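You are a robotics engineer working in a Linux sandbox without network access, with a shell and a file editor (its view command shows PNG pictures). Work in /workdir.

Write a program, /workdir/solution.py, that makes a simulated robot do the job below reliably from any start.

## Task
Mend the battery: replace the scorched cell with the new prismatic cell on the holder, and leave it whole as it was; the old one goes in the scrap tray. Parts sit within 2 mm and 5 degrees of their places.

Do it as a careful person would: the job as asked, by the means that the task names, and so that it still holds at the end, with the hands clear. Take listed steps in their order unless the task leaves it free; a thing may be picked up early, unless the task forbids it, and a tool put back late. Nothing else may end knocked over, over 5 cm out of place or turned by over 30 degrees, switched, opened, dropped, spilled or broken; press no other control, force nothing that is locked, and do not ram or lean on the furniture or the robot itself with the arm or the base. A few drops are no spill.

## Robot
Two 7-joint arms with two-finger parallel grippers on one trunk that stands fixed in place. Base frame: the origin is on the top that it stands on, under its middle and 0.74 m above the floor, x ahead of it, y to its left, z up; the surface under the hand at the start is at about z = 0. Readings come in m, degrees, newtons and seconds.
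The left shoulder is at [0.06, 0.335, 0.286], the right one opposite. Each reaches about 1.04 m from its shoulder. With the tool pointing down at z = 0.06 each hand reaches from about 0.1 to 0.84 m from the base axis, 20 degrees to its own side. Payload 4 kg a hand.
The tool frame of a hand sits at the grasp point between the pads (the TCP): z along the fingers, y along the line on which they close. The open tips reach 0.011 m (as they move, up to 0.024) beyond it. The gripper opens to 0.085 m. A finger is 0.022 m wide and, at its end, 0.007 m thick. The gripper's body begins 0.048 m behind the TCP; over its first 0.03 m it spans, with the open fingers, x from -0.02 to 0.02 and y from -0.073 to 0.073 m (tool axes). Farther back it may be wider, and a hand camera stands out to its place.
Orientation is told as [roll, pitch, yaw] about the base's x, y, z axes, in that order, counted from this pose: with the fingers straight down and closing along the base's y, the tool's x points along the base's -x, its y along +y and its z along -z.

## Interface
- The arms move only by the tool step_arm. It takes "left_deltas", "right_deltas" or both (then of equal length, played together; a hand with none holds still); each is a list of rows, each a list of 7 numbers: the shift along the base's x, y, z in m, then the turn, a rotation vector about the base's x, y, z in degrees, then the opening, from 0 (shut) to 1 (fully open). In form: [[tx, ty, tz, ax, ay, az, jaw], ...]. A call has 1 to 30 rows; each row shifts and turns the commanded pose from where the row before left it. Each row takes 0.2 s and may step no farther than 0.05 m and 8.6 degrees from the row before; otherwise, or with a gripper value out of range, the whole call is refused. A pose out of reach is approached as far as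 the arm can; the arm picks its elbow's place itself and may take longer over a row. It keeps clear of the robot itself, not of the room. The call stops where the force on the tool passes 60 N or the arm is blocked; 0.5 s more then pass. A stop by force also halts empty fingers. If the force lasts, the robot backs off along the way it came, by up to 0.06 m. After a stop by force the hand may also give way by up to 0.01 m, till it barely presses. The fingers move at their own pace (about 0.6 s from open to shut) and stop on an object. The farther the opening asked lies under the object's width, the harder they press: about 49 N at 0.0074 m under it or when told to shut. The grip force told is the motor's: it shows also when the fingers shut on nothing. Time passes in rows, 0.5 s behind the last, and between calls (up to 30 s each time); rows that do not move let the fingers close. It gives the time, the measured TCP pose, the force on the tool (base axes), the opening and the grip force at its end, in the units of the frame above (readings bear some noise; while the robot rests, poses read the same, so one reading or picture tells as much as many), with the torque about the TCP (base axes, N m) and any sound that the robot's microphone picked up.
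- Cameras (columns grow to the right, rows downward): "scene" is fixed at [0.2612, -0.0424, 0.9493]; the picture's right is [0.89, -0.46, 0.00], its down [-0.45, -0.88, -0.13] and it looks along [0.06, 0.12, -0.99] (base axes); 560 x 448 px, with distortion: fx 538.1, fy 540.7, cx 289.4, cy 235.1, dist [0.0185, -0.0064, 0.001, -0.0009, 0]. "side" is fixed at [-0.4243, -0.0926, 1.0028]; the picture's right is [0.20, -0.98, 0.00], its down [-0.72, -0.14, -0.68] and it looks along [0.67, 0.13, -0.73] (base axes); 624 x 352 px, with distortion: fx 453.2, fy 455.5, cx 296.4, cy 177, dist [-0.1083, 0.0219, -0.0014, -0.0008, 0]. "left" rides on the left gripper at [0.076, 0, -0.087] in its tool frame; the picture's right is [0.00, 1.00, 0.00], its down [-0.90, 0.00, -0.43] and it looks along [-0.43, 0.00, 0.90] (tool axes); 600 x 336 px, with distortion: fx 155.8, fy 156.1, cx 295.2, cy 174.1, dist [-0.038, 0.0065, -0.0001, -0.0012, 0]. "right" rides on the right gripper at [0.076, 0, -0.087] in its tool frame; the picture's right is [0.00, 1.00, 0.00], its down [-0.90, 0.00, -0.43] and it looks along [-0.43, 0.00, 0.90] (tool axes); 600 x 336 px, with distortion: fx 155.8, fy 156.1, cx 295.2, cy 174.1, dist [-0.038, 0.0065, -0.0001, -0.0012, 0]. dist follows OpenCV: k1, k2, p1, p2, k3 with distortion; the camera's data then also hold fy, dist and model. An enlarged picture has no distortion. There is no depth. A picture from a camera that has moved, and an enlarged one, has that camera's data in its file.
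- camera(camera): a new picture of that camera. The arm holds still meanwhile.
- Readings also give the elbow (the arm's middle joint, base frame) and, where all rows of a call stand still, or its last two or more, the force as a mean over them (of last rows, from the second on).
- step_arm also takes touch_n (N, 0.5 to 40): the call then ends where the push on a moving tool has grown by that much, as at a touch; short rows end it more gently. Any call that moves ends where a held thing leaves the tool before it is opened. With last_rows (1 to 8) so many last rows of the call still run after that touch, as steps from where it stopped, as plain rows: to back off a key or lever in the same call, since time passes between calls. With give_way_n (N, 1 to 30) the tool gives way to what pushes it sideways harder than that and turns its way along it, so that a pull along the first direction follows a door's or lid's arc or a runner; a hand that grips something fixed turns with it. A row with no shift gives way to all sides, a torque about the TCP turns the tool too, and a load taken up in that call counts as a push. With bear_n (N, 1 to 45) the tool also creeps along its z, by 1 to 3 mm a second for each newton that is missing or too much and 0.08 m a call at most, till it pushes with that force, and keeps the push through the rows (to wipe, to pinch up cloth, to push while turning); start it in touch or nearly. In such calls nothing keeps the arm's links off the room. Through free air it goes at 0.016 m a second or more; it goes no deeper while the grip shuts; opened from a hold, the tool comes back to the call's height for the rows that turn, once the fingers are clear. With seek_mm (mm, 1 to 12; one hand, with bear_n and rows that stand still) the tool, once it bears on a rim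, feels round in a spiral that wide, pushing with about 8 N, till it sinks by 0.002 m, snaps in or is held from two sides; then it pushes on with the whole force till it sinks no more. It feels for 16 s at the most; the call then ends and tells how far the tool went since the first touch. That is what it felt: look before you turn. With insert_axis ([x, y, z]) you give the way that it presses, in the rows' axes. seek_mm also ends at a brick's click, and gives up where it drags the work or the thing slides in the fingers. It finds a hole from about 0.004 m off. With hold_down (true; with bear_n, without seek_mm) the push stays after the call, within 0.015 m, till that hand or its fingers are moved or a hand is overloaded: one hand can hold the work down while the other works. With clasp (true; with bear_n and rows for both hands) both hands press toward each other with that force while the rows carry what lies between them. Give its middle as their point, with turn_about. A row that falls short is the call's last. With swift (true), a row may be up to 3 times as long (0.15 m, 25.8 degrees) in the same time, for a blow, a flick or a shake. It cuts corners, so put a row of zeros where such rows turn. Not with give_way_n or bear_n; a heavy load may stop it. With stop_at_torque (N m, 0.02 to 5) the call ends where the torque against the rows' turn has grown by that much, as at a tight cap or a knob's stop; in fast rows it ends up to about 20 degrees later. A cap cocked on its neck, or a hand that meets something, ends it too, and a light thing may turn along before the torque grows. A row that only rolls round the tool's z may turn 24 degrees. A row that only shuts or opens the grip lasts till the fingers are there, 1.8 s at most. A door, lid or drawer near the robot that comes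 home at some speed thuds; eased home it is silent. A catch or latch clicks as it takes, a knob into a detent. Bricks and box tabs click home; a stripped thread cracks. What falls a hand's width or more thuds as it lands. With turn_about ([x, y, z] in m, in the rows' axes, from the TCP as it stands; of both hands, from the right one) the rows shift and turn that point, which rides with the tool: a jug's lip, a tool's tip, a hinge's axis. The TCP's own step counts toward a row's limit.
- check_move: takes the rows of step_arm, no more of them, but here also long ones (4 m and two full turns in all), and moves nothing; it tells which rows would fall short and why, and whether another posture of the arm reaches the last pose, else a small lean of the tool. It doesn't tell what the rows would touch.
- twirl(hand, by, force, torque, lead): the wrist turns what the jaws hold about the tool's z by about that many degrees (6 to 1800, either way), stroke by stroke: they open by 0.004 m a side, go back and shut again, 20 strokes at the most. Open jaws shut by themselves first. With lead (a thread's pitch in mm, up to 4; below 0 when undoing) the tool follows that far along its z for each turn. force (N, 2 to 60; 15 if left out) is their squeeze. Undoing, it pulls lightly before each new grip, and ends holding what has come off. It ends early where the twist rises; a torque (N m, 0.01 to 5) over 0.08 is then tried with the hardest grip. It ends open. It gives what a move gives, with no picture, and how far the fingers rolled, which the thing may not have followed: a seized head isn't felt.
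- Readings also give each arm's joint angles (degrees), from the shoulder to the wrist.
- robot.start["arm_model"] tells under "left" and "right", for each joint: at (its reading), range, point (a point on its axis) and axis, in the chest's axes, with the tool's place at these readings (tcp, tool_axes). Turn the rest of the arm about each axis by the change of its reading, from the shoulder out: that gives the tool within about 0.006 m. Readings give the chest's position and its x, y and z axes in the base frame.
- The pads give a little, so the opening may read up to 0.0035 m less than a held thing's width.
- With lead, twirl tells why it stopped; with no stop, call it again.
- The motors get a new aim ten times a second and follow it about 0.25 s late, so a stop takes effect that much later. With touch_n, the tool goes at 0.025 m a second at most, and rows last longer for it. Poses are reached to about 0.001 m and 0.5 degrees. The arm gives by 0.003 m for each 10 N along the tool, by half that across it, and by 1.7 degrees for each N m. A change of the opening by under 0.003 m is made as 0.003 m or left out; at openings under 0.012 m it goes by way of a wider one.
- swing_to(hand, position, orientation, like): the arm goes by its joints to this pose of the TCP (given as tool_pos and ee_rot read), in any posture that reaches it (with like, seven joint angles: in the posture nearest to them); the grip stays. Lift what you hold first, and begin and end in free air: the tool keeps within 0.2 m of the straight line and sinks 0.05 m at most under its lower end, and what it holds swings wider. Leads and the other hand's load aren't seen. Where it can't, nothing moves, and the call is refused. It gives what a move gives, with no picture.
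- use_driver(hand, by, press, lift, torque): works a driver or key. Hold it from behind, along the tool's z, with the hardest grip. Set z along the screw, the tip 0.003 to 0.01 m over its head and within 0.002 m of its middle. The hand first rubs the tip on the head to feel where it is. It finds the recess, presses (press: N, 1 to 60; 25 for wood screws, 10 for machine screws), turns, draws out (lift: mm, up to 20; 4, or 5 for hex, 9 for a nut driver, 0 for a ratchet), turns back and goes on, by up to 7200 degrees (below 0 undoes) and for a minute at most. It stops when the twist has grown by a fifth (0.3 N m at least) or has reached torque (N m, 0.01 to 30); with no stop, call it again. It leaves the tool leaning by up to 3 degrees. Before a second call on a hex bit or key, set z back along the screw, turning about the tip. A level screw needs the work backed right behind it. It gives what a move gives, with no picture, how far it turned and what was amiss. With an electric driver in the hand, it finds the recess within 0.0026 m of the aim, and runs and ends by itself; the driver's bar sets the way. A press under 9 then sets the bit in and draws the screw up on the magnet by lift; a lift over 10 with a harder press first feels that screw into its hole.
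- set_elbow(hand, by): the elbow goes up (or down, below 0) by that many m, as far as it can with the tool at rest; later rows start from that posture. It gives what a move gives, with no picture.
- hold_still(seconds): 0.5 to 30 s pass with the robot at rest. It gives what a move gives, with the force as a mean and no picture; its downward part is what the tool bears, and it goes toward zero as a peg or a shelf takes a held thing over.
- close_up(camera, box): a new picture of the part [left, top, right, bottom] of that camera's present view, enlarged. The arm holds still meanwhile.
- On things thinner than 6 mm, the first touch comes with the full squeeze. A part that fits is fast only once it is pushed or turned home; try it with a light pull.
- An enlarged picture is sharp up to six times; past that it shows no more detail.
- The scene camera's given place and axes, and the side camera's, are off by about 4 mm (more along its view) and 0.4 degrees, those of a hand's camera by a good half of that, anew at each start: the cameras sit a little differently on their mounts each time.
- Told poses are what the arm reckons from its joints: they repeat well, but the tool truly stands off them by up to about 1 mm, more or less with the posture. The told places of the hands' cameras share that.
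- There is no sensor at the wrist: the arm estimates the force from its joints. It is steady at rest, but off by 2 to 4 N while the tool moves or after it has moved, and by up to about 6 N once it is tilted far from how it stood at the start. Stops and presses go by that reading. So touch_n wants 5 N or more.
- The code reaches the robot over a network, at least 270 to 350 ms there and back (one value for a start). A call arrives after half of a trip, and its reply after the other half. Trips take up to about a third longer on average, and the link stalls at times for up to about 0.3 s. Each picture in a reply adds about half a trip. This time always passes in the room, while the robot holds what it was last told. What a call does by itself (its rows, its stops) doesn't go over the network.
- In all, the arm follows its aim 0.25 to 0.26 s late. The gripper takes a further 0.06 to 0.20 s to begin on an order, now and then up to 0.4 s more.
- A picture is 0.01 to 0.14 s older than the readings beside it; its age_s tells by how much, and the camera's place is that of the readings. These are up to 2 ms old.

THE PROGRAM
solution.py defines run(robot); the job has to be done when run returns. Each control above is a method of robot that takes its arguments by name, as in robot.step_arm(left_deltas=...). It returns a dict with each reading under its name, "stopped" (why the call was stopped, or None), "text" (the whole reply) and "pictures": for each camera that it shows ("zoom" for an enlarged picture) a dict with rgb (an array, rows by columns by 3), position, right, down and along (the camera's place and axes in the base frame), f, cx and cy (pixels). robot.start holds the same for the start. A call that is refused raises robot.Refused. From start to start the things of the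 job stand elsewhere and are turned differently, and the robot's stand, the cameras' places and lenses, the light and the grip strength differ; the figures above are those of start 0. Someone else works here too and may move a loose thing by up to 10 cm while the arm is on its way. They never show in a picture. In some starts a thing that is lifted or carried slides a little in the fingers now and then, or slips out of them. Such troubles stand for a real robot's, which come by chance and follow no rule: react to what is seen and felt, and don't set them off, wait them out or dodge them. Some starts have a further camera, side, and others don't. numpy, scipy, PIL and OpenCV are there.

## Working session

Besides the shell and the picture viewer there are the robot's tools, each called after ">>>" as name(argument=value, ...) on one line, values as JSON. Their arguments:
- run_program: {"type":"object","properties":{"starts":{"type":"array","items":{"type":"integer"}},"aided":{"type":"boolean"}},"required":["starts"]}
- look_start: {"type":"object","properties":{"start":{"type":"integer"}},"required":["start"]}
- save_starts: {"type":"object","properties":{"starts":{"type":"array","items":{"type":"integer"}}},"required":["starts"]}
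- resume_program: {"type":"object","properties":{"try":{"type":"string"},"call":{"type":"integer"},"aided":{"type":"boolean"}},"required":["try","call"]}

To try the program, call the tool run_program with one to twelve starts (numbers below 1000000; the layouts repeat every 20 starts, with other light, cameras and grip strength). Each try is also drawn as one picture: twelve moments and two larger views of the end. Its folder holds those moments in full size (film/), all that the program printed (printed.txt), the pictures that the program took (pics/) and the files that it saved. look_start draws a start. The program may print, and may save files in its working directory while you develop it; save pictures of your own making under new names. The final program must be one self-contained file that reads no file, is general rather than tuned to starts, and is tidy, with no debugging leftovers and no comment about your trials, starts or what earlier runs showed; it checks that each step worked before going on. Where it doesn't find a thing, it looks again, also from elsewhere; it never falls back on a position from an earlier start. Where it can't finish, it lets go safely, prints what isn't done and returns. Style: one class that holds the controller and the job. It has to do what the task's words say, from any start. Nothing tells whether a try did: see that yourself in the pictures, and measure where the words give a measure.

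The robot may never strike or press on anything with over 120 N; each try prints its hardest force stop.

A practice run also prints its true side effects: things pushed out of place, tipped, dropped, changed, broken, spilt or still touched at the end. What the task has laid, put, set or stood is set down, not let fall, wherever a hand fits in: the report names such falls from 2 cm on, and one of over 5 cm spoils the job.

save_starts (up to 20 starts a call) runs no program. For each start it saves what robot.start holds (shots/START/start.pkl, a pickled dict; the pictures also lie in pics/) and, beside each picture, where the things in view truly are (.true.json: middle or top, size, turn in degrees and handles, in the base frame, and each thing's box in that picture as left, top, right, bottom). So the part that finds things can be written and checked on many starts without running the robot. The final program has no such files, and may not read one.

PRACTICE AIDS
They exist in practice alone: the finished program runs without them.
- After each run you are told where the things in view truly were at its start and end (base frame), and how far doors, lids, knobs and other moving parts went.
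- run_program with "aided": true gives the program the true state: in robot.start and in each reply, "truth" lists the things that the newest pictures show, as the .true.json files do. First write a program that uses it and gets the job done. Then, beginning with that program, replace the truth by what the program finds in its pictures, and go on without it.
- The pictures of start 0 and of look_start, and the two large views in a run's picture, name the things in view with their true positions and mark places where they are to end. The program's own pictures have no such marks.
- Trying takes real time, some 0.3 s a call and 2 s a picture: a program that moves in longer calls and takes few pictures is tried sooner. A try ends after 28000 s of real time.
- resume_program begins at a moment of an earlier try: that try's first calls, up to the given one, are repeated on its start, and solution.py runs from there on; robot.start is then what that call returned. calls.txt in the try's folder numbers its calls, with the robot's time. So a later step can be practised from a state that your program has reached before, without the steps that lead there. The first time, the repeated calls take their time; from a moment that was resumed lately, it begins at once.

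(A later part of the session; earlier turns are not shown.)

```bash
cd /workdir && cat src/b_core.py src/c_look.py
```

```text
# ------------------------------------------------------------------------- controller and job
class Setback(Exception):
    """A step did not go as it should."""


Way = collections.namedtuple("Way", "cost hand poses postures opening near")
Grip = collections.namedtuple("Grip", "tool width opening cost")


def cheapest(ways):
    return min((way for way in ways if way), key=lambda way: way.cost, default=None)


class BatteryMender:
    def __init__(self, robot):
        self.robot = robot
        self.state = dict(robot.start)
        self.lenses = robot.start["pictures"]
        self.arms = {hand: arm_model(robot.start, hand) for hand in HANDS}
        self.waypoints = {hand: self.make_waypoints(self.arms[hand]) for hand in HANDS}
        self.eyes = {hand: (np.array(HAND_EYE), self.lens_axes(self.lenses[hand]) @ self.tool(hand)[:3, :3])
                     for hand in HANDS}
        self.jaw = dict.fromkeys(HANDS, 1.0)
        self.load = dict.fromkeys(HANDS)
        self.holder = None
        self.hold_exit = None
        self.setbacks = 0
        self.last_seen = {}
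        self.things = {}
        self.fitted = {"lid", "bridge"}
        self.pocket = None
        self.models = {}
        self.seats = {"lid": LID_SEAT, "bridge": BRIDGE_SEAT}
        self.room = None
        self.elbow_room = None

    # ---- readings
    def tool(self, hand):
        return pose(self.state[hand + "_tool_pos"], *self.state[hand + "_ee_rot"][::-1]) @ DOWN

    def joints(self, hand):
        return np.array([self.state[hand + "_joint angles"]], float)

    def opening(self, hand):
        return self.state[hand + "_opening"]

    def upward_force(self, hand):
        return self.state[hand + "_force"][2]

    def heard(self, sound):
        return any(line.startswith("heard") and sound in line for line in self.state["text"].splitlines())

    def call(self, control, **arguments):
        try:
            self.state.update(getattr(self.robot, control)(**arguments))
        except self.robot.Refused as refusal:
            raise Setback(f"{control} was refused: {refusal}") from refusal
        return self.state["stopped"]

    # ---- what is in the way
    def model(self, name):
        """The model of a part, or of the battery with what is now fitted to it."""
        if name != "battery":
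            return MODELS[name]
        key = (self.pocket, *sorted(self.fitted))
        if key not in self.models:
            cells = [(MODELS["new cell"], seat) for index, seat in enumerate(POCKETS)
                     if index != self.pocket and "lid" not in self.fitted]
            parts = [(MODELS[part], self.seats[part]) for part in self.fitted
                     if part == "lid" or "lid" not in self.fitted]
            self.models[key] = joined(CASE, *cells, *parts)
        return self.models[key]

    def balls(self, hand, joints=None, opening=None, load=None):
        """The balls on an arm; left out, its posture, opening and load are the present ones."""
        if opening is None:
            opening, load = self.opening(hand), self.load[hand]
        tool_balls = hand_balls(opening)
        if load:
            extra = load_balls(MODELS[load[0]])
            tool_balls = np.vstack([np.c_[carry(load[1], extra[:, :3]), extra[:, 3]], tool_balls])
        return arm_balls(self.arms[hand], self.joints(hand) if joints is None else joints, tool_balls)

    def clearance(self, hand, balls, other_arm, near=()):
        """For each posture the least gap between an arm and the room, the things and the robot.

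        What is named in near may be all but touched by the hand, and met by its load.
        """
        centres, radii = balls[..., :3], balls[..., 3]
        leeway = np.where(np.arange(balls.shape[1])[::-1] < ARM_BALL_COUNT, 0.004, 1.0)
        gaps = np.minimum(centres[..., 2] + leeway * bool(near), self.room_distance(centres))
        for box in MAST_BOXES:
            gaps = np.minimum(gaps, box_distance(box, centres) - 0.004)
        for name, where in self.things.items():
            local, model = carry(inverse(where), centres), self.model(name)
            distances = box_distance(model["bounds"], local)
            close = distances < radii + 0.03
            distances[close] = np.min([box_distance(box, local[close]) for box in model["boxes"]], axis=0)
            gaps = np.minimum(gaps, distances + leeway * (name in near))
        robot = np.vstack([MAST_BALLS, self.arms[OTHER[hand]]["foot"], other_arm])
        gaps = np.minimum(gaps - radii, ball_gaps(balls, robot) - 0.004).min(1)
        return np.minimum(gaps, ball_gaps(balls[:, :-17], self.arms[hand]["foot"]).min(1) - 0.004)

    def room_distance(self, points):
        if self.room is None:
            return np.maximum(points[..., 2] - SURVEY_FLOOR, 0.22 - points[..., 0])
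        cells = np.moveaxis((points - MAP_ORIGIN) / MAP_PITCH, -1, 0)
        return ndimage.map_coordinates(self.room, cells, order=1, mode="nearest")

    def is_clear(self, hand, joints):
        """Whether a run of postures keeps well clear, or at least as clear as its ends are."""
        gaps = self.clearance(hand, self.balls(hand, joints), self.balls(OTHER[hand])[0])
        steps = np.arange(len(gaps))
        wanted = np.minimum(TRAVEL_GAP, np.minimum(gaps[0] + 0.0005 * steps, gaps[-1] + 0.0005 * steps[::-1]))
        return np.all(gaps > wanted - 0.002)

    # ---- planning
    @staticmethod
    def make_waypoints(arm):
        joints = some_postures(arm, 700, 55)
        tools = forward(arm, joints)[0]
        level = np.array([pose(tool[:3, 3], yaw_of(tool @ DOWN)) @ DOWN for tool in tools])
        joints, usable = solve(arm, joints, level, 8)
        return joints[usable & (tools[:, 2, 3] > 0.22) & (tools[:, 2, 3] < 0.52)]

    def ways(self, hand, poses, opening, near=(), load=None, other_arm=None):
        """The ways in which an arm can lead its tool through some poses, the likely best first."""
        arm, path = self.arms[hand], line_through(poses)
        if other_arm is None:
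            other_arm = self.balls(self.holder)[0] if self.holder == OTHER[hand] else np.zeros((0, 4))
        spans = np.linalg.norm(carry(path, [(0, 0, -0.31)])[:, 0] - arm["points"][1], axis=1)
        if spans.min() < 0.24 or spans.max() > 0.73:
            return
        seeds = some_postures(arm, 600, 100)
        misses = np.linalg.norm((forward(arm, seeds)[0] - poses[0])[:, :3, [0, 3]] * (0.15, 1), axis=(1, 2))
        joints, usable = solve(arm, np.vstack([self.joints(hand), seeds[np.argsort(misses)[:40]]]), poses[0], 14)
        if not usable.any():
            return
        postures, usable = follow(arm, joints[usable], path)
        postures = postures[usable]
        slack = np.minimum(postures - arm["range"][:, 0], arm["range"][:, 1] - postures).min((1, 2))
        elbows = forward(arm, postures[:, 0])[1][:, 3, 2]
        costs = (0.15 * np.linalg.norm((postures[:, 0] - self.joints(hand)) * JOINT_WEIGHTS, axis=1)
                 + 2 * np.maximum(20 - slack, 0) + 100 * np.maximum(0.6 - elbows, 0))
        for index in np.argsort(costs):
            balls = self.balls(hand, postures[index], opening, load)
            if self.clearance(hand, balls[:, :-19], other_arm, near).min() < WORK_GAP - 0.002:
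                return
            gap = self.clearance(hand, balls, other_arm, near).min()
            if gap > WORK_GAP:
                cost = costs[index] + 3000 * max(0.012 - gap, 0)
                yield Way(cost, hand, poses, postures[index], opening, near)

    def plan(self, *arguments, **options):
        """The best of the first few ways through some poses, if there is any."""
        return cheapest(itertools.islice(self.ways(*arguments, **options), 3))

    def route(self, hand, goal):
        """Postures by which an arm gets to a goal on straight lines in joint space."""
        waypoints = self.waypoints[hand]
        free = self.clearance(hand, self.balls(hand, waypoints), self.balls(OTHER[hand])[0]) > TRAVEL_GAP
        nodes = np.vstack([self.joints(hand), goal, waypoints[free]])
        lengths = cdist(nodes * JOINT_WEIGHTS, nodes * JOINT_WEIGHTS)
        costs, checked = lengths + 0.002 * lengths ** 2 + 25, set()
        for _ in range(400):
            before = dijkstra(costs, indices=1, return_predecessors=True)[1]
            if before[0] < 0:
                break
            chain = [0]
            while chain[-1] != 1:
                chain.append(before[chain[-1]])
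            for leg in set(zip(chain, chain[1:])) - checked:
                if not self.is_clear(hand, beads(*nodes[list(leg)], int(lengths[leg] / 2) + 2)):
                    costs[leg] = costs[leg[::-1]] = 0
                    break
                checked.add(leg)
            else:
                return nodes[chain]
        raise Setback(f"the {hand} arm finds no free way")

    # ---- moving
    def rows(self, hand, rows, **options):
        """Send rows of shifts and turns; tells why they were stopped, if they were."""
        rows = [[*map(float, row), self.jaw[hand]] for row in rows]
        for first in range(0, len(rows), 30):
            stopped = self.call("step_arm", **{hand + "_deltas": rows[first:first + 30]}, **options)
            self.check_load(hand)
            if stopped:
                return stopped
        return None

    def move(self, hand, poses, stride=0.03, **options):
        """Lead the tool in straight lines through some poses."""
        path = line_through([self.tool(hand), *poses], stride, 7.0)
        steps = [[*(b[:3, 3] - a[:3, 3]), *turn_between(a, b)] for a, b in zip(path, path[1:])]
        stopped = self.rows(hand, steps + [np.zeros(6)] * ("touch_n" not in options), **options)
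        if stopped and "touch_n" not in options:
            raise Setback(f"the {hand} arm was stopped: {stopped}")
        if not stopped and apart(self.tool(hand), poses[-1])[0] > 0.02:
            raise Setback(f"the {hand} arm fell short")
        return stopped

    def settle_at(self, hand, target):
        """Move to a pose and take out what is left of the error."""
        for _ in range(3):
            self.move(hand, [target], 0.02)
            distance, angle = apart(self.tool(hand), target)
            if distance < 0.0004 and angle < 0.3:
                return

    def set_jaw(self, hand, opening):
        self.jaw[hand] = min(opening / FULL_OPENING, 1.0)
        self.call("step_arm", **{hand + "_deltas": [[0, 0, 0, 0, 0, 0, self.jaw[hand]]] * 2})

    def swing(self, hand, goal):
        """Go by the joints, in hops short enough to stay on the checked route."""
        nodes = self.route(hand, goal)
        for first, second in zip(nodes, nodes[1:]):
            hops = beads(first, second, int(np.abs((second - first) * JOINT_WEIGHTS).max() / 30) + 2)[1:]
            for joints, tool in zip(hops, forward(self.arms[hand], hops)[0]):
                angles = Rotation.from_matrix((tool @ DOWN)[:3, :3]).as_euler("xyz", degrees=True)
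                stopped = self.call("swing_to", hand=hand, position=tool[:3, 3].tolist(),
                                    orientation=angles.tolist(), like=joints.tolist())
                self.check_load(hand)
                if stopped:
                    raise Setback(f"the {hand} arm was stopped: {stopped}")

    def make_way(self, hand, balls, gap=0.05):
        """Take an idle arm away from where the other one is going to be."""
        balls = balls.reshape(-1, 4)
        if hand == self.holder or ball_gaps(self.balls(hand), balls).min() > gap:
            return
        waypoints = self.waypoints[hand]
        own = self.balls(hand, waypoints)
        free = self.clearance(hand, own, self.balls(OTHER[hand])[0]) > TRAVEL_GAP
        room = ball_gaps(own[:, ::3], balls[::3]).min(1)
        costs = np.linalg.norm((waypoints - self.joints(hand)) * JOINT_WEIGHTS, axis=1) - 1500 * np.minimum(room, 0.2)
        best = waypoints[np.where(free, costs, np.inf).argmin()]
        self.travel(hand, forward(self.arms[hand], best[None])[0][0], best, lambda joints: np.abs(joints - best).max() < 25)

    def travel(self, hand, target, posture, will_do):
        """Bring the tool to a target: straight if that is clear and ends in a posture that will do."""
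        now = self.tool(hand)
        for height in (max(now[2, 3], target[2, 3]), 0.22, 0.3, 0.38):
            corners = [raised(end, max(height - end[2, 3], 0)) for end in (now, target)] + [target]
            postures, usable = follow(self.arms[hand], self.joints(hand), line_through([now, *corners]))
            if usable[0] and will_do(postures[0, -1]) and self.is_clear(hand, postures[0]):
                self.move(hand, corners)
                if will_do(self.joints(hand)[0]):
                    return
                break
        self.swing(hand, posture)
        self.move(hand, [target])

    def begin(self, way):
        """Bring the tool to the first pose of a way, in a posture that gets through the rest of it."""
        hand, path = way.hand, line_through(way.poses)
        passage = np.vstack([way.postures[::2], beads(self.joints(hand)[0], way.postures[0], 6)])
        self.make_way(OTHER[hand], self.balls(hand, passage))

        def will_do(joints):
            run, usable = follow(self.arms[hand], joints[None], path)
            balls = self.balls(hand, run[0], way.opening, self.load[hand])
            gaps = self.clearance(hand, balls, self.balls(OTHER[hand])[0], way.near)
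            return usable[0] and gaps.min() > WORK_GAP - 0.001

        self.travel(hand, way.poses[0], way.postures[0], will_do)

    def check_load(self, hand):
        if self.load[hand] and self.opening(hand) < 0.005:
            (name, held), self.load[hand] = self.load[hand], None
            self.last_seen[name] = self.tool(hand) @ held
            raise Setback(f"the {name} slipped out of the {hand} hand")

    # ---- seeing
    @staticmethod
    def lens_axes(picture):
        return np.array([picture["right"], picture["down"], picture["along"]], float)

    def view(self, camera, picture, show_load=False):
        """A picture with its camera's data, its colours and the depth at which the robot covers it."""
        eye, axes = np.array(picture["position"], float), self.lens_axes(picture)
        if camera in HANDS:
            tool = self.tool(camera)
            eye, axes = carry(tool, [self.eyes[camera][0]])[0], self.eyes[camera][1] @ tool[:3, :3].T
        smooth = cv2.GaussianBlur(picture["rgb"].astype(np.float32), (0, 0), 0.7)
        view = {"eye": eye, "axes": axes, "focal": np.array([picture["f"], picture.get("fy", picture["f"])]),
                "centre": np.array([picture["cx"], picture["cy"]]), "dist": picture.get("dist", np.zeros(5)),
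                "smooth": smooth, "labels": colour_labels(smooth), "cover": np.full(smooth.shape[:2], 9, np.float32)}
        balls = [MAST_BALLS] + [self.arms[hand]["foot"] for hand in HANDS]
        balls = np.vstack(balls + [self.balls(hand, opening=self.opening(hand))[0] for hand in HANDS])
        pixels, depths = project(view, balls[:, :3])
        for index in np.argsort(-depths):
            if depths[index] > balls[index, 3] + 0.015 and np.abs(pixels[index]).max() < 3000:
                size = view["focal"][0] * balls[index, 3] / depths[index]
                cv2.circle(view["cover"], np.rint(pixels[index]).astype(int).tolist(), int(size), depths[index], -1)
        for hand in HANDS:
            if self.load[hand] and not show_load:
                name, where = self.load[hand][0], self.tool(hand) @ self.load[hand][1]
                for box in MODELS[name]["boxes"]:
                    corners = carry(where, box_corners(box + [[-0.003], [0.003]]))
                    if project(view, corners)[1].min() > 0.01:
                        cv2.fillConvexPoly(view["cover"], outline_in(view, corners), project(view, corners)[1].min())
        return view

    def picture(self, camera):
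        self.call("camera", camera=camera)
        return self.view(camera, self.state["pictures"][camera])

    def close_up(self, hand, points, show_load=False):
        """An enlarged view of some points from a hand's camera."""
        lens, (eye, axes) = self.lenses[hand], self.eyes[hand]
        wide = {"eye": eye, "axes": axes, "focal": lens["f"], "centre": (lens["cx"], lens["cy"]), "dist": np.zeros(5)}
        pixels = project(wide, carry(inverse(self.tool(hand)), points))[0]
        size = np.array(lens["rgb"].shape[1::-1])
        low, high = np.clip(pixels.min(0), 0, size), np.clip(pixels.max(0), 0, size)
        half = size * min(max(*(high - low) / size, 0.2), 1) / 2
        middle = np.clip((low + high) / 2, half, size - half)
        self.call("close_up", camera=hand, box=np.r_[middle - half, middle + half].astype(int).tolist())
        return self.view(hand, self.state["pictures"]["zoom"], show_load)

    def calibrate(self, hand):
        """Find where a hand's camera truly sits, from its own fingers."""
        views, openings = [], []
        for opening in (0.5 * FULL_OPENING, FULL_OPENING):
            self.set_jaw(hand, opening)
            pads = grid([0.011], [-opening / 2 - 0.02, opening / 2 + 0.02], [-0.025, 0.04])
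            view = self.close_up(hand, carry(self.tool(hand), pads))
            views.append(dict(view, eye=self.eyes[hand][0], axes=self.eyes[hand][1]))
            openings.append(self.opening(hand))
        self.eyes[hand] = self.eyes[hand][0] + eye_error(views, openings), self.eyes[hand][1]

    def visit(self, hand, targets):
        """Take an empty hand to the best of some poses; tells whether it could."""
        way = cheapest(self.plan(hand, [target], self.opening(hand)) for target in targets)
        if way:
            self.begin(way)
        return bool(way)

    def views_from(self, stands):
        """Pictures from the fixed cameras and from each empty hand at some stands (x, outward y, turn)."""
        views = []
        for hand, side in (("right", -1), ("left", 1)):
            for x, y, yaw in stands if hand != self.holder and not self.load[hand] else ():
                if self.visit(hand, [pose((x, side * y, SURVEY_HEIGHT), -side * yaw) @ DOWN]):
                    views.append(self.picture(hand))
        return views + [self.picture(camera) for camera in self.lenses if camera not in HANDS]

    def matches(self, name, views, places, ways_up):
        """Where a thing may be among some places, best first, leaving out those of the other things."""
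        model = self.model(name)
        for other, where in self.things.items():
            if other not in (name, "holder", "tray"):
                local = carry(inverse(where), np.c_[places, np.full(len(places), 0.01)])
                places = places[box_distance(self.model(other)["bounds"], local) > 0.005]
        return search(model, MAIN_COLOUR[name], ways_up, views, places)

    def find_things(self, views):
        """Look for the things of the job among all that stands on the mat; gives the heights seen."""
        heights, solid = carve(views)
        depth = ndimage.distance_transform_edt((heights > 0) & bench_of(heights)) * MAP_PITCH
        self.things = {}
        for name in ("battery", "tray", "holder", "new cell"):
            size = np.ptp(self.model(name)["bounds"], axis=0)
            fits = (depth > size[:2].min() / 2 - 0.012) & (heights * MAP_PITCH > size[2] / 2) & (heights < 20)
            found = self.matches(name, views, MAP_PLACES[fits], [pose()])
            if found and found[0][0] > LEAST_SCORE[name]:
                self.things[name] = found[0][1]
        return heights, solid

    def map_room(self, heights, solid):
        """Distances to all that is neither the robot nor a thing of the job; round the mat stand walls."""
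        bench, places = bench_of(heights), np.dstack([MAP_PLACES, np.full(heights.shape, 0.01)])
        shoulders = np.min([np.linalg.norm(MAP_PLACES - arm["points"][0, :2], axis=2) for arm in self.arms.values()], 0)
        known = (shoulders < 0.17) | (box_distance(np.array([(-0.4, -0.08, 0), (0.1, 0.08, 1)]), places) < 0.03)
        for name, where in self.things.items():
            known |= box_distance(self.model(name)["bounds"], carry(inverse(where), places)) < 0.025
        blobs = ndimage.label((heights > 0) & ndimage.binary_erosion(bench, iterations=2) & ~known)[0]
        foreign = (np.bincount(blobs.ravel()) > 3)[blobs] & (blobs > 0)
        levels = np.arange(MAP_SHAPE[2])
        taken = foreign[..., None] & (levels < heights[..., None])
        overhang = ndimage.maximum_filter(taken[..., :MAP_TALLEST], (17, 17, 1)) & solid
        overhang &= ndimage.binary_dilation(foreign)[..., None]
        taken[..., 13:MAP_TALLEST] |= overhang[..., 13:]
        taken[~bench & (shoulders > 0.25)] = True
        self.room = (ndimage.distance_transform_edt(~taken) * MAP_PITCH - MAP_PITCH / 2).astype(np.float32)
        unseen = (shoulders < 0.13) | (np.linalg.norm(MAP_PLACES, axis=2) < 0.12) | (MAP_PLACES[..., 0] < 0.02)
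        self.elbow_room = ndimage.distance_transform_edt(bench & ~foreign & ~unseen) * MAP_PITCH

    def survey(self):
        """Raise the hands, calibrate their cameras and take stock of the bench."""
        views = [self.picture(camera) for camera in self.lenses if camera not in HANDS]
        for hand in HANDS:
            now = self.tool(hand)
            inward = 0.08 * (self.arms[hand]["points"][1] - now[:3, 3])
            self.move(hand, [shifted(now, (*inward[:2], max(SURVEY_HEIGHT - now[2, 3], 0)))])
            self.calibrate(hand)
            views.append(self.picture(hand))
        for stands in SURVEY_STANDS:
            views += self.views_from(stands)
            heights, solid = self.find_things(views)
            if missing := {"battery", "tray", "new cell"} - set(self.things):
                self.things = {}
            else:
                return self.map_room(heights, solid)
        raise Setback("found no " + " and no ".join(sorted(missing)))

    def where(self, name):
        return self.things["battery"] @ self.seats[name] if name in self.fitted else self.things[name]

    def surroundings(self, name, where, margin):
        return carry(where, box_corners(self.model(name)["bounds"] + [[-margin], [margin]]))

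    def measure(self, name, guess, view):
        """The pose of a resting thing near a guess, in a close view; None if it isn't there."""
        model, colour = self.model(name), MAIN_COLOUR[name]
        spin = np.abs(guess[:3, :3].T)
        leeway = np.r_[spin @ (0.005, 0.005, 0.002), spin @ (0.02, 0.02, 5)]
        guesses = [guess] + [guess @ FLIP] * (name == "bridge" or "cell" in name or self.is_polar(name))
        score, guess = max((polish(model, colour, each, [view]) for each in guesses), key=lambda match: match[0])
        where, share = fit_edges(model, guess, [view], leeway)
        return where if share > LEAST_SHARE and score > 0.1 else None

    def is_polar(self, name):
        return name == "battery" and "lid" not in self.fitted and self.pocket is None

    def look(self, hand, name):
        """Measure a thing from where the hand is.  If it has been moved, find it and start the step anew."""
        guess = self.things[name]
        view = self.close_up(hand, self.surroundings(name, guess, 0.02))
        where = self.measure(name, guess, view)
        if where is None:
            self.find_again(name, hand)
            raise Setback(f"the {name} was not where it had been")
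        if name == "battery" and apart(where, guess)[1] > 90:
            self.seats["lid"] = FLIP @ self.seats["lid"]
        self.things[name] = where
        return view

    def look_at_load(self, hand):
        """Measure how a part lies in the fingers, since it may have slid or turned in them."""
        name, held = self.load[hand]
        tool, model = self.tool(hand), MODELS[name]
        view = self.close_up(hand, self.surroundings(name, tool @ held, 0.015), show_load=True)
        spin = np.abs(held[:3, :3].T)
        leeway = np.r_[spin @ (0.004, 0.001, 0.006), spin @ (0.3, 4, 0.3)]
        slides = [pose((x, 0, z), pitch=pitch) for x, z, pitch in
                  grid([0, -0.006, 0.006], np.arange(-0.004, 0.03, 0.004), np.arange(-30, 31, 6))]
        slid = tool @ np.array(slides) @ held
        best = np.argsort(-match_scores(model, MAIN_COLOUR[name], slid, [view], 400))[:3]
        fits = [fit_edges(model, guess, [view], leeway) for guess in (tool @ held, *slid[best])]
        where, share = max(fits, key=lambda fit: fit[1] + 0.04 * (fit is fits[0]))
        if share < LEAST_SHARE:
            raise Setback(f"cannot see how the {name} lies in the hand")
        self.load[hand] = name, inverse(tool) @ where

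    def find_again(self, name, hand=None):
        """Search for a thing that has moved: first round where it was, then all over the bench."""
        last = self.last_seen[name] = self.things.pop(name, self.last_seen.get(name))
        views = [self.picture(camera) for camera in self.lenses if camera == hand or camera not in HANDS]
        distances = np.linalg.norm(MAP_PLACES - last[:2, 3], axis=2)
        for stands, reach in zip(((), *SURVEY_STANDS), (0.14, 0.5, 1.0)):
            views += self.views_from(stands) if stands else []
            found = self.matches(name, views, MAP_PLACES[(distances < reach) & (self.elbow_room > 0)], rests(name))
            if found and found[0][0] > LEAST_SCORE[name]:
                self.things[name] = found[0][1]
                return
        raise Setback(f"cannot find the {name}")
```

```bash
cd /workdir && cat src/c_work.py
```

```text
    # ---- choosing grips and places
    def grips(self, name):
        """The grips that suit a part as it lies now, as tool poses in its frame, the plainest first."""
        where, (height, width, opening) = self.where(name), WORK_GRIPS[name]
        upright, boxes = tilt_of(where) < 20, MODELS[name]["boxes"]
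        leans = (0, 15, -15, 30, -30) + (45, -45, 60, -60) * (name not in self.fitted)
        if name in self.fitted and "cell" in name:
            leans = (0,)
        grips = []
        for lean, flip in itertools.product(leans if upright else (), (pose(), FLIP)):
            tool = flip @ pose((0, 0, height), pitch=lean) @ DOWN
            if "cell" not in name:
                tool = raised(tool, boxes[0, 1, 2] + 0.002 - fingertips(tool, width)[:, 2].min())
            grips.append(Grip(tool, width, opening, 1.2 * abs(lean)))
        sizes, middle = boxes[0, 1] - boxes[0, 0], boxes[0].mean(0)
        for axis, side in itertools.product(range(3), (1, -1)):
            across = side * where[:3, axis]
            if sizes[axis] > 0.07 or sizes[axis] < 0.01 or abs(across[2]) > 0.7 or name in self.fitted:
                continue
            ahead = np.cross(across, (0, 0, 1)) / np.linalg.norm(across[:2])
            frame = pose(carry(where, [middle])[0])
            frame[:3, :3] = np.c_[ahead, across, np.cross(ahead, across)]
            for lean in (0, 25, -25, 45, -45, 60, -60):
                tool = frame @ pose(pitch=lean) @ DOWN
                outside = carry(inverse(tool) @ where, box_corners(MODELS[name]["bounds"]))[:, 2].min()
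                tool = backed(tool, max(-outside - 0.03, 0))
                tool = raised(tool, max(0.003 - fingertips(tool, sizes[axis])[:, 2].min(), 0))
                grips.append(Grip(inverse(where) @ tool, sizes[axis], min(sizes[axis] + 0.024, FULL_OPENING),
                                  80 + abs(lean)))
        return grips

    def pick_way(self, hand, name, grip, other_arm=None):
        target = self.where(name) @ grip.tool
        lifted = raised(target, LIFTS[name])
        near = ("battery",) if name in self.fitted else (name, "bench")
        approaches = [backed(target, 0.1)] + [raised(target, 0.1)] * int(tilt_of(target @ DOWN) > 10)
        return cheapest(self.plan(hand, [entry, target, lifted], grip.opening, near, other_arm=other_arm)
                        for entry in approaches)

    def fit_ways(self, hand, name, held, opening):
        """Ways to look at the battery from beside it with a part in the hand and then to put it on."""
        battery = self.things["battery"]
        target = battery @ self.seats[name] @ inverse(held)
        hover = raised(target, LIFTS[name] - 0.005)
        eye = carry(hover, [self.eyes[hand][0]])[0]
        lengthwise = 0.7 * battery[:3, 0] * np.dot(battery[:3, 3] - eye, battery[:3, 0])
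        ways = [self.plan(hand, [shifted(hover, lengthwise + side * battery[:3, 1]), hover, target, backed(target, 0.07)],
                          opening, ("battery",), (name, held)) for side in (0.095, -0.095)]
        return sorted((way for way in ways if way), key=lambda way: way.cost)

    def set_way(self, hand, name, held, opening, places, near):
        """The best of the first few ways to set a held part down at one of some poses."""
        def way_to(place):
            target = place @ inverse(held)
            if fingertips(target, opening)[:, 2].min() < place[2, 3] * (tilt_of(place) < 1) + 0.001 or target[2, 2] > -0.3:
                return None
            poses = [raised(target, 0.07), target, backed(target, 0.08)]
            return self.plan(hand, poses, opening, near, (name, held))

        return cheapest(itertools.islice(filter(None, map(way_to, itertools.islice(places, 60))), 2))

    def tray_way(self, hand, held, opening):
        tray = self.things["tray"]
        places = (tray @ pose((x, 0, 0.004), yaw) @ rest for rest in rests("old cell")[:3]
                  for x in (0, 0.025, -0.025) for yaw in range(0, 360, 45))
        return self.set_way(hand, "old cell", held, opening, places, ("tray",))

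    def parking_way(self, hand, name, held, opening, origin, ways_up):
        """A way to stand a part on a bare spot that both hands can get at and that is in nobody's way."""
        size = np.linalg.norm(MODELS[name]["bounds"][1, :2])
        places = MAP_PLACES[self.elbow_room > size + 0.03]
        points = np.c_[places, np.full(len(places), 0.01)]
        costs = np.linalg.norm(places - origin[:2, 3], axis=1)
        costs += 2 * np.maximum(0.12 - self.elbow_room[self.elbow_room > size + 0.03], 0)
        for arm in self.arms.values():
            span = np.linalg.norm(places - arm["points"][0, :2], axis=1)
            costs += 3 * np.maximum(0.29 - span, 0) + np.maximum(span - 0.6, 0)
        for other, where in self.things.items():
            if other != name:
                gaps = box_distance(self.model(other)["bounds"], carry(inverse(where), points)) - size
                wanted = {"holder": 0.03, "tray": 0.04}.get(other, 0.085)
                costs += np.where(gaps < 0.02, np.inf, 4 * np.maximum(wanted - gaps, 0))
        if self.holder:
            gaps = ball_gaps(np.c_[places, np.tile((0.15, 0.07), (len(places), 1))], self.balls(self.holder)[0])
            costs += 6 * np.maximum(0.04 - gaps, 0)
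        spots = []
        while len(spots) < 10 and costs.min() < np.inf:
            spots.append(places[costs.argmin()])
            costs[np.linalg.norm(places - spots[-1], axis=1) < 0.06] = np.inf
        heading = yaw_of(origin @ inverse(held) @ DOWN)
        for rest in ways_up:
            yaw = heading - yaw_of(rest @ inverse(held) @ DOWN)
            poses = (pose((*spot, 0), yaw + turn) @ rest for spot in spots for turn in (0, 60, -60, 120, -120, 180))
            if way := self.set_way(hand, name, held, opening, poses, ("bench",)):
                return way
        return None

    def hold_ways(self, hand):
        """Ways for a hand to take the case by one of its ends, under the lid."""
        for end, (lean, flip) in itertools.product((pose(), FLIP), HOLD_LEANS):
            target = self.things["battery"] @ end @ pose((0.055, 0, 0.025), pitch=lean) @ pose(yaw=flip) @ DOWN
            above = raised(backed(target, 0.025), 0.06)
            for poses in ([backed(target, 0.08), target], [above, backed(target, 0.025), target]):
                ways = list(itertools.islice(self.ways(hand, poses, FULL_OPENING, ("battery",)), 4))
                yield from ways
                if ways:
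                    break

    def pull_plan(self, name, hand, other_arm):
        """The best grip by which a hand can pull a part off the battery, and the way to it."""
        for _, grips in itertools.groupby(self.grips(name), key=lambda grip: grip.cost):
            plans = [(way._replace(cost=way.cost + grip.cost), grip) for grip in grips
                     if (way := self.pick_way(hand, name, grip, other_arm))]
            if plans:
                return min(plans, key=lambda plan: plan[0].cost)
        return None

    def hold_plan(self, name):
        """The best way to hold the case that lets the other hand pull a part: (hold, way, grip)."""
        best, least = None, np.inf
        for hold in sorted((way for hand in HANDS for way in self.hold_ways(hand)), key=lambda way: way.cost):
            if hold.cost < least:
                arm = self.balls(hold.hand, hold.postures[[0, -1]], FULL_OPENING).reshape(-1, 4)
                plan = self.pull_plan(name, OTHER[hold.hand], arm)
                if plan and hold.cost + plan[0].cost < least:
                    best, least = (hold, *plan), hold.cost + plan[0].cost
        return best

    # ---- handling
    def carrier(self, name):
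        return next((hand for hand in HANDS if self.load[hand] and self.load[hand][0] == name), None)

    def reach_in(self, hand, target):
        """Go the last stretch to a grip, feeling for anything in the way."""
        start = self.tool(hand)
        if self.move(hand, [target], 0.005, touch_n=10):
            self.move(hand, [start], 0.01)
            raise Setback(f"the {hand} hand met something on its way in")
        self.settle_at(hand, target)

    def close_on(self, hand, name, width):
        opening = self.opening(hand)
        self.set_jaw(hand, 0)
        if abs(self.opening(hand) - width) > 0.004:
            self.set_jaw(hand, opening)
            self.move(hand, [backed(self.tool(hand), 0.05)], 0.01)
            raise Setback(f"the {hand} hand did not get hold of the {name}")

    def take_hold(self, hold, planned):
        """Close the waiting hand on the end of the case, which was at a planned pose, and bear down on it."""
        poses = [self.things["battery"] @ inverse(planned) @ each for each in hold.poses]
        poses = [raised(each, -self.things["battery"][2, 3]) for each in poses]
        self.move(hold.hand, [*poses[:-1], backed(poses[-1], 0.025)][1:], 0.015)
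        self.reach_in(hold.hand, poses[-1])
        self.close_on(hold.hand, "case", 0.06)
        self.hold_exit = poses[-2::-1]
        self.rows(hold.hand, [(0, 0, -0.0015, 0, 0, 0)] * 2)

    def let_go_of_case(self):
        hand, self.holder = self.holder, None
        if hand and self.hold_exit:
            poses, self.hold_exit = self.hold_exit, None
            self.rows(hand, [(0, 0, 0.0015, 0, 0, 0)] * 2)
            self.set_jaw(hand, FULL_OPENING)
            self.move(hand, poses, 0.012)

    def check_unmoved(self, name, planned):
        distance, angle = apart(self.things[name], planned)
        if distance > 0.012 or 12 < angle < 168:
            raise Setback(f"the {name} has been moved")

    def grasp(self, name, way, grip, hold=None):
        """Look at a part from just above it and close the fingers on it; a hold on the case is taken first."""
        hand, seen = way.hand, "battery" if name in self.fitted else name
        planned = self.things[seen]
        self.set_jaw(hand, grip.opening)
        self.begin(way)
        if hold:
            self.look(hand, seen)
            self.check_unmoved(seen, planned)
            self.take_hold(hold, planned @ FLIP if apart(self.things[seen], planned)[1] > 90 else planned)
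        self.move(hand, [line_through(way.poses[:2], 0.021)[3]], 0.02)
        self.look(hand, seen)
        self.check_unmoved(seen, planned)
        twins = [self.where(name) @ turn @ grip.tool for turn in (pose(), FLIP)]
        target = min(twins, key=lambda twin: apart(twin, way.poses[1])[1])
        self.move(hand, [shifted(target, 0.3 * (way.poses[0] - way.poses[1])[:3, 3])], 0.01)
        self.reach_in(hand, target)
        self.close_on(hand, name, grip.width)
        held = inverse(self.tool(hand)) @ self.where(name)
        held[1, 3] = (inverse(target) @ self.where(name))[1, 3]
        self.load[hand] = name, held

    def pull(self, name):
        """Draw a part straight up out of its seat while the other hand holds the case down."""
        hold, plan = None, self.holder and self.pull_plan(name, OTHER[self.holder], None)
        if not plan:
            self.let_go_of_case()
            hold, *plan = self.hold_plan(name) or self.no_hold()
            self.set_jaw(hold.hand, FULL_OPENING)
            self.begin(hold)
            self.holder = hold.hand
        hand = plan[0].hand
        self.grasp(name, *plan, hold)
        start, resting = self.tool(hand), self.upward_force(hand)
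        for rise in (0.012, 0.008, 0.008):
            stopped = self.rows(hand, [(0, 0, 0.002, 0, 0, 0)] * int(rise / 0.002) + [np.zeros(6)])
            if stopped or resting - self.upward_force(hand) < 9:
                break
        if stopped or resting - self.upward_force(hand) > 9:
            self.rows(hand, [(0, 0, (start - self.tool(hand))[2, 3] / 5, 0, 0, 0)] * 5)
            self.release(hand, plan[1].opening, backed(start, 0.06))
            raise Setback(f"the {name} does not come off")
        self.fitted.discard(name)
        self.move(hand, [raised(start, LIFTS[name])], 0.01)

    def no_hold(self):
        raise Setback("no hand can get at the case to hold it")

    def release(self, hand, opening, way_out):
        self.load[hand] = None
        self.set_jaw(hand, opening)
        self.move(hand, [way_out], 0.015)

    def release_opening(self, hand):
        return min(self.opening(hand) + 0.022, FULL_OPENING)

    def lower(self, hand, target, force):
        """Lower the load till it touches; gives how far the tool then is over the target."""
        if not self.move(hand, [raised(target, -0.008)], 0.003, touch_n=force):
            return -np.inf
        return (self.tool(hand) - target)[2, 3]

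    def set_down(self, way):
        """Stand the load where a way leads, let go and see where it stands."""
        hand, (name, planned) = way.hand, self.load[way.hand]
        self.begin(way)
        if "tray" in way.near:
            before = self.things["tray"]
            self.look(hand, "tray")
            self.check_unmoved("tray", before)
        self.look_at_load(hand)
        place = way.poses[1] @ planned
        target = place @ inverse(self.load[hand][1])
        if apart(target, way.poses[1])[1] > 12:
            raise Setback(f"the {name} has turned in the fingers")
        self.move(hand, [raised(target, 0.012)], 0.015)
        height = self.lower(hand, target, 7)
        if not -0.007 < height < 0.006:
            self.move(hand, [way.poses[0]], 0.015)
            raise Setback(f"the {name} did not come to rest where it should")
        self.things[name] = place
        self.release(hand, self.release_opening(hand), backed(self.tool(hand), 0.07))
        self.look(hand, name)

    def park(self, hand, ways_up):
        name, held = self.load[hand]
        for _ in range(2):
            if way := self.parking_way(hand, name, held, self.release_opening(hand), self.tool(hand) @ held, ways_up):
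                return self.set_down(way)
            self.let_go_of_case()
        raise Setback(f"no place to put the {name} down")

    def fetch(self, name, onward):
        """Get a loose part into a hand that can bring it where it is to go, by way of a better place if need be.

        onward(hand, held, opening) gives the way on from the grip, if there is one.
        """
        for _ in range(4):
            if hand := self.carrier(name):
                if way := onward(hand, self.load[hand][1], self.release_opening(hand)):
                    return way
                self.park(hand, rests(name))
            way, grip = self.best_grip(name, onward) or self.relay_grip(name)
            self.grasp(name, way, grip)
            del self.things[name]
            self.move(way.hand, [raised(self.tool(way.hand), LIFTS[name])], 0.015)
        raise Setback(f"cannot bring the {name} to its place")

    def best_grip(self, name, onward):
        best, least = None, np.inf
        for grip, hand in itertools.product(self.grips(name), HANDS):
            if grip.cost < least - 40 and (way := self.pick_way(hand, name, grip)):
                lying = self.things.pop(name)
                further = onward(hand, inverse(grip.tool), grip.opening)
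                self.things[name] = lying
                if further and grip.cost + way.cost + further.cost / 2 < least:
                    best, least = (way, grip), grip.cost + way.cost + further.cost / 2
        return best

    def relay_grip(self, name):
        """A grip by which a part can be stood upright at a better place, or at least be turned toward that."""
        origin = self.things[name]
        for ways_up in (rests(name)[:1], [rest for rest in rests(name) if rest[2, 2] > origin[2, 2] + 0.5]):
            if plan := self.best_grip(name, lambda hand, held, opening:
                                      self.parking_way(hand, name, held, opening, origin, ways_up)):
                return plan
        raise Setback(f"no hand can get at the {name}")

    def fit(self, name):
        """Put a part on the battery, lined up by sight, and press it home."""
        def onward(hand, held, opening):
            if tilt_of(inverse(held) @ DOWN) > (12 if "cell" in name else 36) or abs(held[1, 1]) < 0.9:
                return None
            ways = self.fit_ways(hand, name, held, opening)
            return ways[self.setbacks % len(ways)] if ways else None

        way = self.fetch(name, onward)
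        hand, planned = way.hand, self.things["battery"]
        self.begin(way)
        self.look(hand, "battery")
        self.check_unmoved("battery", planned)
        self.move(hand, [way.poses[1]], 0.02)
        self.look_at_load(hand)
        target = self.things["battery"] @ self.seats[name] @ inverse(self.load[hand][1])
        if apart(target, way.poses[2])[1] > 12:
            raise Setback(f"the {name} has turned in the fingers")
        self.settle_at(hand, raised(target, LIFTS[name] - 0.018))
        height = self.lower(hand, target, 8)
        if not (-0.007 < height < 0.004 and self.press(hand, name)):
            self.move(hand, [way.poses[1]], 0.01)
            raise Setback(f"the {name} does not go home")
        self.fitted.add(name)
        self.release(hand, self.release_opening(hand), backed(self.tool(hand), 0.07))
        self.look(hand, "battery")

    def press(self, hand, name):
        """Push on in small steps till the part snaps home, and ease off again; tells whether it did."""
        resting, pushed, home = self.upward_force(hand), 0, False
        while not home and pushed < 0.03 and self.upward_force(hand) - resting < 47:
            if self.rows(hand, [(0, 0, -0.001, 0, 0, 0)] * 2):
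                return self.heard("snap")
            pushed += 0.002
            home = self.heard("snap") or ("cell" in name and self.upward_force(hand) - resting > 15)
        self.rows(hand, [(0, 0, pushed / 5, 0, 0, 0)] * 4)
        return home

    # ---- the job
    def take_off(self, name):
        if name in self.fitted:
            self.pull(name)
        if hand := self.carrier(name):
            self.park(hand, rests(name))

    def find_scorched_cell(self):
        """Tell the scorched cell by its burnt vent, and which way round it sits by its red pole."""
        battery = self.things["battery"]
        stands = [battery @ flip @ pose((0.05, 0, 0.19)) @ DOWN for flip in (pose(), FLIP)]
        hand = OTHER[self.holder] if self.holder else None
        way = cheapest(self.plan(each, [stand], 0.074) for each in ([hand] if hand else HANDS) for stand in stands)
        if not way:
            self.let_go_of_case()
            raise Setback("no hand can look at the cells")
        self.begin(way)
        view = self.look(way.hand, "battery")
        battery, patch = self.things["battery"], grid([-0.002, 0, 0.002], [-0.002, 0, 0.002], [0.081])
        vents = [np.mean(labels_at(view, carry(battery @ seat, patch)) == DARK) for seat in POCKETS]
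        if sorted(vents)[-1] < 0.7 or sorted(vents)[-2] > 0.3:
            raise Setback("cannot tell which cell is scorched")
        pocket, pole = int(np.argmax(vents)), grid([-0.007, 0.007], [-0.02, -0.015, -0.01], [0.081])
        seat = max((POCKETS[pocket], POCKETS[pocket] @ FLIP),
                   key=lambda each: np.mean(labels_at(view, carry(battery @ each, pole)) == RED))
        self.pocket, self.seats["old cell"], self.seats["new cell"] = pocket, seat, seat
        self.fitted.add("old cell")

    def scrap_old_cell(self):
        if "old cell" in self.fitted:
            self.pull("old cell")
        self.let_go_of_case()
        if not self.is_in_tray():
            self.set_down(self.fetch("old cell", self.tray_way))
        if not self.is_in_tray():
            raise Setback("the old cell is not in the tray")

    def is_in_tray(self):
        if "old cell" not in self.things:
            return False
        corners = carry(inverse(self.things["tray"]) @ self.things["old cell"], box_corners(MODELS["old cell"]["bounds"]))
        return bool(np.all(np.abs(corners[:, :2]) < (0.072, 0.057)))

    def clear_hands(self):
        """Let go of what is still held, as safely as can be, and lift the hands away from the work."""
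        self.let_go_of_case()
        for hand, side in (("right", -1), ("left", 1)):
            if self.load[hand]:
                self.park(hand, rests(self.load[hand][0]))
            if self.tool(hand)[2, 3] < 0.25:
                self.visit(hand, [pose((0.36, side * 0.3, SURVEY_HEIGHT), yaw) @ DOWN for yaw in range(0, 360, 90)])

    def recover(self):
        """Get back to a known state after a setback."""
        if not self.hold_exit:
            self.holder = None
        for name in ("battery", "tray", "lid", "bridge", "new cell", "old cell"):
            lost = name not in self.things and name not in self.fitted and not self.carrier(name)
            if lost and self.room is not None and (name != "old cell" or self.pocket is not None):
                self.find_again(name)

    def attempt(self, step, *arguments):
        """Try a step till it works, recovering from setbacks; tells whether it did."""
        self.setbacks = 0
        while self.setbacks < 8:
            try:
                if self.setbacks:
                    self.recover()
                step(*arguments)
                return True
            except Setback as setback:
                print("Setback:", setback)
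                self.setbacks += 1
        return False

    def mend(self):
        steps = [("find the parts", self.survey), ("take off the lid", self.take_off, "lid"),
                 ("take off the bridge", self.take_off, "bridge"), ("find the scorched cell", self.find_scorched_cell),
                 ("put the scorched cell in the tray", self.scrap_old_cell), ("put in the new cell", self.fit, "new cell"),
                 ("put the bridge back", self.fit, "bridge"), ("put the lid back", self.fit, "lid")]
        while steps and self.attempt(*steps[0][1:]):
            steps.pop(0)
        self.attempt(self.clear_hands)
        print("Not done: " + "; ".join(step[0] for step in steps) if steps else "The battery is mended.")


def run(robot):
    BatteryMender(robot).mend()
```

```bash
cd /workdir && cat mock.py dry.py mkmaps.py dv.py build.sh
```

```text
"""kinematic stand-in for the robot (dev only)"""
import pickle,numpy as np
import solution as S
class Mock:
    class Refused(Exception): pass
    def __init__(s,i,state=None):
        s.start=pickle.load(open(f'/workdir/shots/{i}/start.pkl','rb')); s.start['text']=''
        if state: s.start.update(state)
        s.arms={h:S.arm_model(s.start,h) for h in S.HANDS}
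        s.q={h:np.array([s.start[h+'_joint angles']],float) for h in S.HANDS}
        s.op={h:.085 for h in S.HANDS}; s.t=0; s.n=0; s.swings=0; s.width={h:0 for h in S.HANDS}
        s.start.update(s.reply())
    def reply(s):
        r={'stopped':None,'text':'','clock':s.t}; s.n+=1
        for h in S.HANDS:
            T=S.forward(s.arms[h],s.q[h])[0][0]
            r[h+'_tool_pos']=T[:3,3]; r[h+'_ee_rot']=S.Rotation.from_matrix((T@S.DOWN)[:3,:3]).as_euler('xyz',degrees=True)
            r[h+'_joint angles']=s.q[h][0]; r[h+'_opening']=s.op[h]; r[h+'_force']=[0,0,0]
        return r
    def step_arm(s,left_deltas=None,right_deltas=None,**k):
        for h,rows in(('left',left_deltas),('right',right_deltas)):
            if rows is None: continue
            T=S.forward(s.arms[h],s.q[h])[0][0]
            for r in rows:
                T=S.shifted(T,r[:3]); T[:3,:3]=S.Rotation.from_rotvec(r[3:6],degrees=True).as_matrix()@T[:3,:3]
                s.q[h],ok=S.solve(s.arms[h],s.q[h],T,4); s.op[h]=max(r[6]*.085,s.width[h]); s.t+=.2
        s.t+=.9; return s.reply()
    def swing_to(s,hand,position,orientation,like):
        s.t+=1+np.abs(s.q[hand]-like).max()/25; s.q[hand]=np.array([like]); s.swings+=1; return s.reply()
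    def camera(s,camera): return dict(s.reply(),pictures={camera:s.start['pictures'][camera]})
"""dry run of the whole job on the kinematic stand-in, with perfect sight"""
from mock import *
import sys,time,io,contextlib
from solution import *
class Dry(BatteryMender):
    def survey(s): pass
    def look(s,h,n): return None
    def look_at_load(s,h): pass
    def find_scorched_cell(s):
        p=s.P; s.pocket,s.seats['old cell'],s.seats['new cell']=p,POCKETS[p],POCKETS[p]; s.fitted.add('old cell')
    def close_on(s,h,n,w):
        s.robot.width[h]=w; s.set_jaw(h,0); s.log.append('%s:%s%d'%(n,h[0],round(tilt_of(s.tool(h)@DOWN))))
    def lower(s,h,t,f): s.move(h,[t]); return 0
    def press(s,h,n): s.log.append('fit'); return True
    def set_down(s,w):
        s.log.append('set(%.2f,%.2f)'%tuple(w.poses[1][:2,3])); super().set_down(w)
def dry(i,P,edit=None):
    d=pickle.load(open(f'shots/{i}/map.pkl','rb')); r=Mock(i); r.q=d['q']; r.start.update(r.reply())
    m=Dry(r); m.things=d['things']; m.room=d['room'].astype(np.float32); m.elbow_room=d['elbow_room']; m.P=P; m.log=[]
    if edit: edit(m)
    t=time.time(); b=io.StringIO()
    with contextlib.redirect_stdout(b): m.mend()
    L=b.getvalue().splitlines()
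    print(i,P,'%.0fs cpu %.0fs %d calls %d sw'%(time.time()-t,r.t,r.n,r.swings),' '.join(m.log),'|',sorted(set(L[:-1])),L[-1][:40],flush=True)
    return m
if __name__=='__main__':
    for i in map(int,sys.argv[1:]): dry(i,i%4)
from dv import *
from mock import *
for i in range(20):
    d=survey(i); tr=truth(i)
    fs=sorted(glob.glob(f'runs/01[34]_start{i}/pics/*zoom.png')); nf=(len(d['views'])-8)//2
    for k,h in enumerate(HANDS):
        e=eye_error([dict(mkview(f),eye=np.array(HAND_EYE),axes=d['eyes'][h][1]) for f in fs[2*k:2*k+2]],[.0426,.0851])+HAND_EYE
        for j in [nf+k]+[nf+2+3*k+n for n in range(3)]:
            v=d['views'][j]; v['eye']=v['eye']+v['axes'].T@d['eyes'][h][1]@(e-d['eyes'][h][0])
    r=Mock(i); r.q={h:np.array([d['state'][h+'_joint angles']]) for h in HANDS}; r.start.update(r.reply())
    m=S.BatteryMender(r); t=time.time(); out=[]
    mt=m.matches
    def spy(n,*a):
        f=mt(n,*a); sc,T=f[0]; other=max([s for s,U in f if apart(T,U)[0]>.04],default=-1)
        tn={'battery':'battery case','new cell':'prismatic cell','tray':'scrap tray','holder':'holder'}[n]; sym=360 if 'cell' in n else 180
        U=tp(tr[tn]) if tn in tr else T
        out.append('%s %.2f/%.2f d%.0f a%.0f'%(n[:4],sc,other,1000*apart(T,U)[0],(yaw_of(T)-yaw_of(U)+sym/2)%sym-sym/2)); return f
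    m.matches=spy
    hs=m.find_things(d['views']); t1=time.time()-t; m.map_room(*hs)
    pickle.dump(dict(things=m.things,room=m.room.astype(np.float16),elbow_room=m.elbow_room,q=r.q),open(f'shots/{i}/map.pkl','wb'))
    print(i,' | '.join(out),'%.1fs %.1fs'%(t1,time.time()-t))
ims=[]
for i in range(20):
    d=pickle.load(open(f'shots/{i}/map.pkl','rb')); h=((d['room']<0)*np.arange(1,91)).max(2)
    im=cv2.applyColorMap((np.minimum(h,31)*8).astype(np.uint8),cv2.COLORMAP_TURBO)[...,::-1].copy()
    im=cv2.resize(im,None,fx=2.2,fy=2.2,interpolation=cv2.INTER_NEAREST)
    for n,t_ in truth(i).items(): rect(im,tp(t_),(*t_['size'][:2],0),2.2,(255,255,255))
    cv2.putText(im,str(i),(5,22),0,.8,(255,255,0),2); ims.append(im)
sheet(ims,5)
"""dev helpers"""
import json,pickle,glob,time,sys
exec(open('/workdir/src/a_head.py').read())
np.set_printoptions(precision=4,suppress=True,linewidth=200)
def mkview(c):
    if isinstance(c,str):
        f=c; c=json.load(open(f[:-4]+'.json')); c['rgb']=cv2.imread(f)[...,::-1].copy()
    sm=cv2.GaussianBlur(c['rgb'].astype(np.float32),(0,0),.7)
    return dict(eye=np.array(c['position'],float),axes=np.array([c['right'],c['down'],c['along']]),focal=np.array([c['f'],c.get('fy',c['f'])]),centre=np.array([c['cx'],c['cy']]),dist=np.array(c.get('dist',np.zeros(5))),smooth=sm,labels=colour_labels(sm),cover=np.full(sm.shape[:2],9,np.float32),rgb=c['rgb'])
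PAL=np.array([[128,128,128],[0,160,0],[255,255,255],[0,0,0],[0,80,255],[255,0,0],[255,160,0]],np.uint8)
def save(f,im): cv2.imwrite(f,np.ascontiguousarray(im[...,::-1]))
def sheet(ims,cols,f='v/a.png'):
    h=max(i.shape[0] for i in ims);w=max(i.shape[1] for i in ims); rows=-(-len(ims)//cols)
    M=np.zeros((rows*h,cols*w,3),np.uint8)
    for k,i in enumerate(ims): M[k//cols*h:k//cols*h+i.shape[0],k%cols*w:k%cols*w+i.shape[1]]=i
    save(f,M)
def overlay(model,T,v,im=None):
    im=v['rgb'].copy() if im is None else im
    pts,ac,pix,sc=find_edges(model,T,v,.001,False); uv=project(v,carry(T,pts))[0]
    for a,b,c,s in zip(uv,pix,ac,sc):
        ok=np.isfinite(b[0]) and abs((a-b)@c)/s<.0006
        cv2.circle(im,tuple(np.rint(a*16).astype(int)),14,(0,255,255) if ok else (255,0,255),-1,cv2.LINE_AA,4)
    return im
def eul(T): return Rotation.from_matrix(T[:3,:3]).as_euler('xyz',degrees=True).round(2)
def truth(i):
    o={}
    for c in('scene','side','left','right'):
        for f in glob.glob(f'/workdir/shots/{i}/pics/000_{c}.true.json'):
          for t in json.load(open(f))['things']:
            if 'centre' in t:o[t['name']]=t
            elif t['name'] not in o: o[t['name']]=dict(t,centre=t['top'])
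    return o
def tp(t): return pose((*t['centre'][:2],0),t['yaw'])
def survey(i):
    f=sorted(glob.glob(f'/workdir/runs/*_start{i}/survey.pkl'))[-1]; d=pickle.load(open(f,'rb'))
    for v in d['views']: v['rgb']=v['smooth']; v['smooth']=v['smooth'].astype(np.float32); v['cover']=v['cover'].astype(np.float32)
    return d
def rect(im,T,size,sc,col):
    P=carry(T,np.array([[-1,-1,0],[1,-1,0],[1,1,0],[-1,1,0]])*np.array(size)/2)
    cv2.polylines(im,[np.rint(((P[:,:2]-MAP_ORIGIN[:2])/MAP_PITCH+.5)[:,::-1]*sc).astype(np.int32)],True,col,1)
cd /workdir; cat src/a_head.py src/b_core.py src/c_*.py $1 > solution.py 2>/dev/null; python3 -c "import solution"
```

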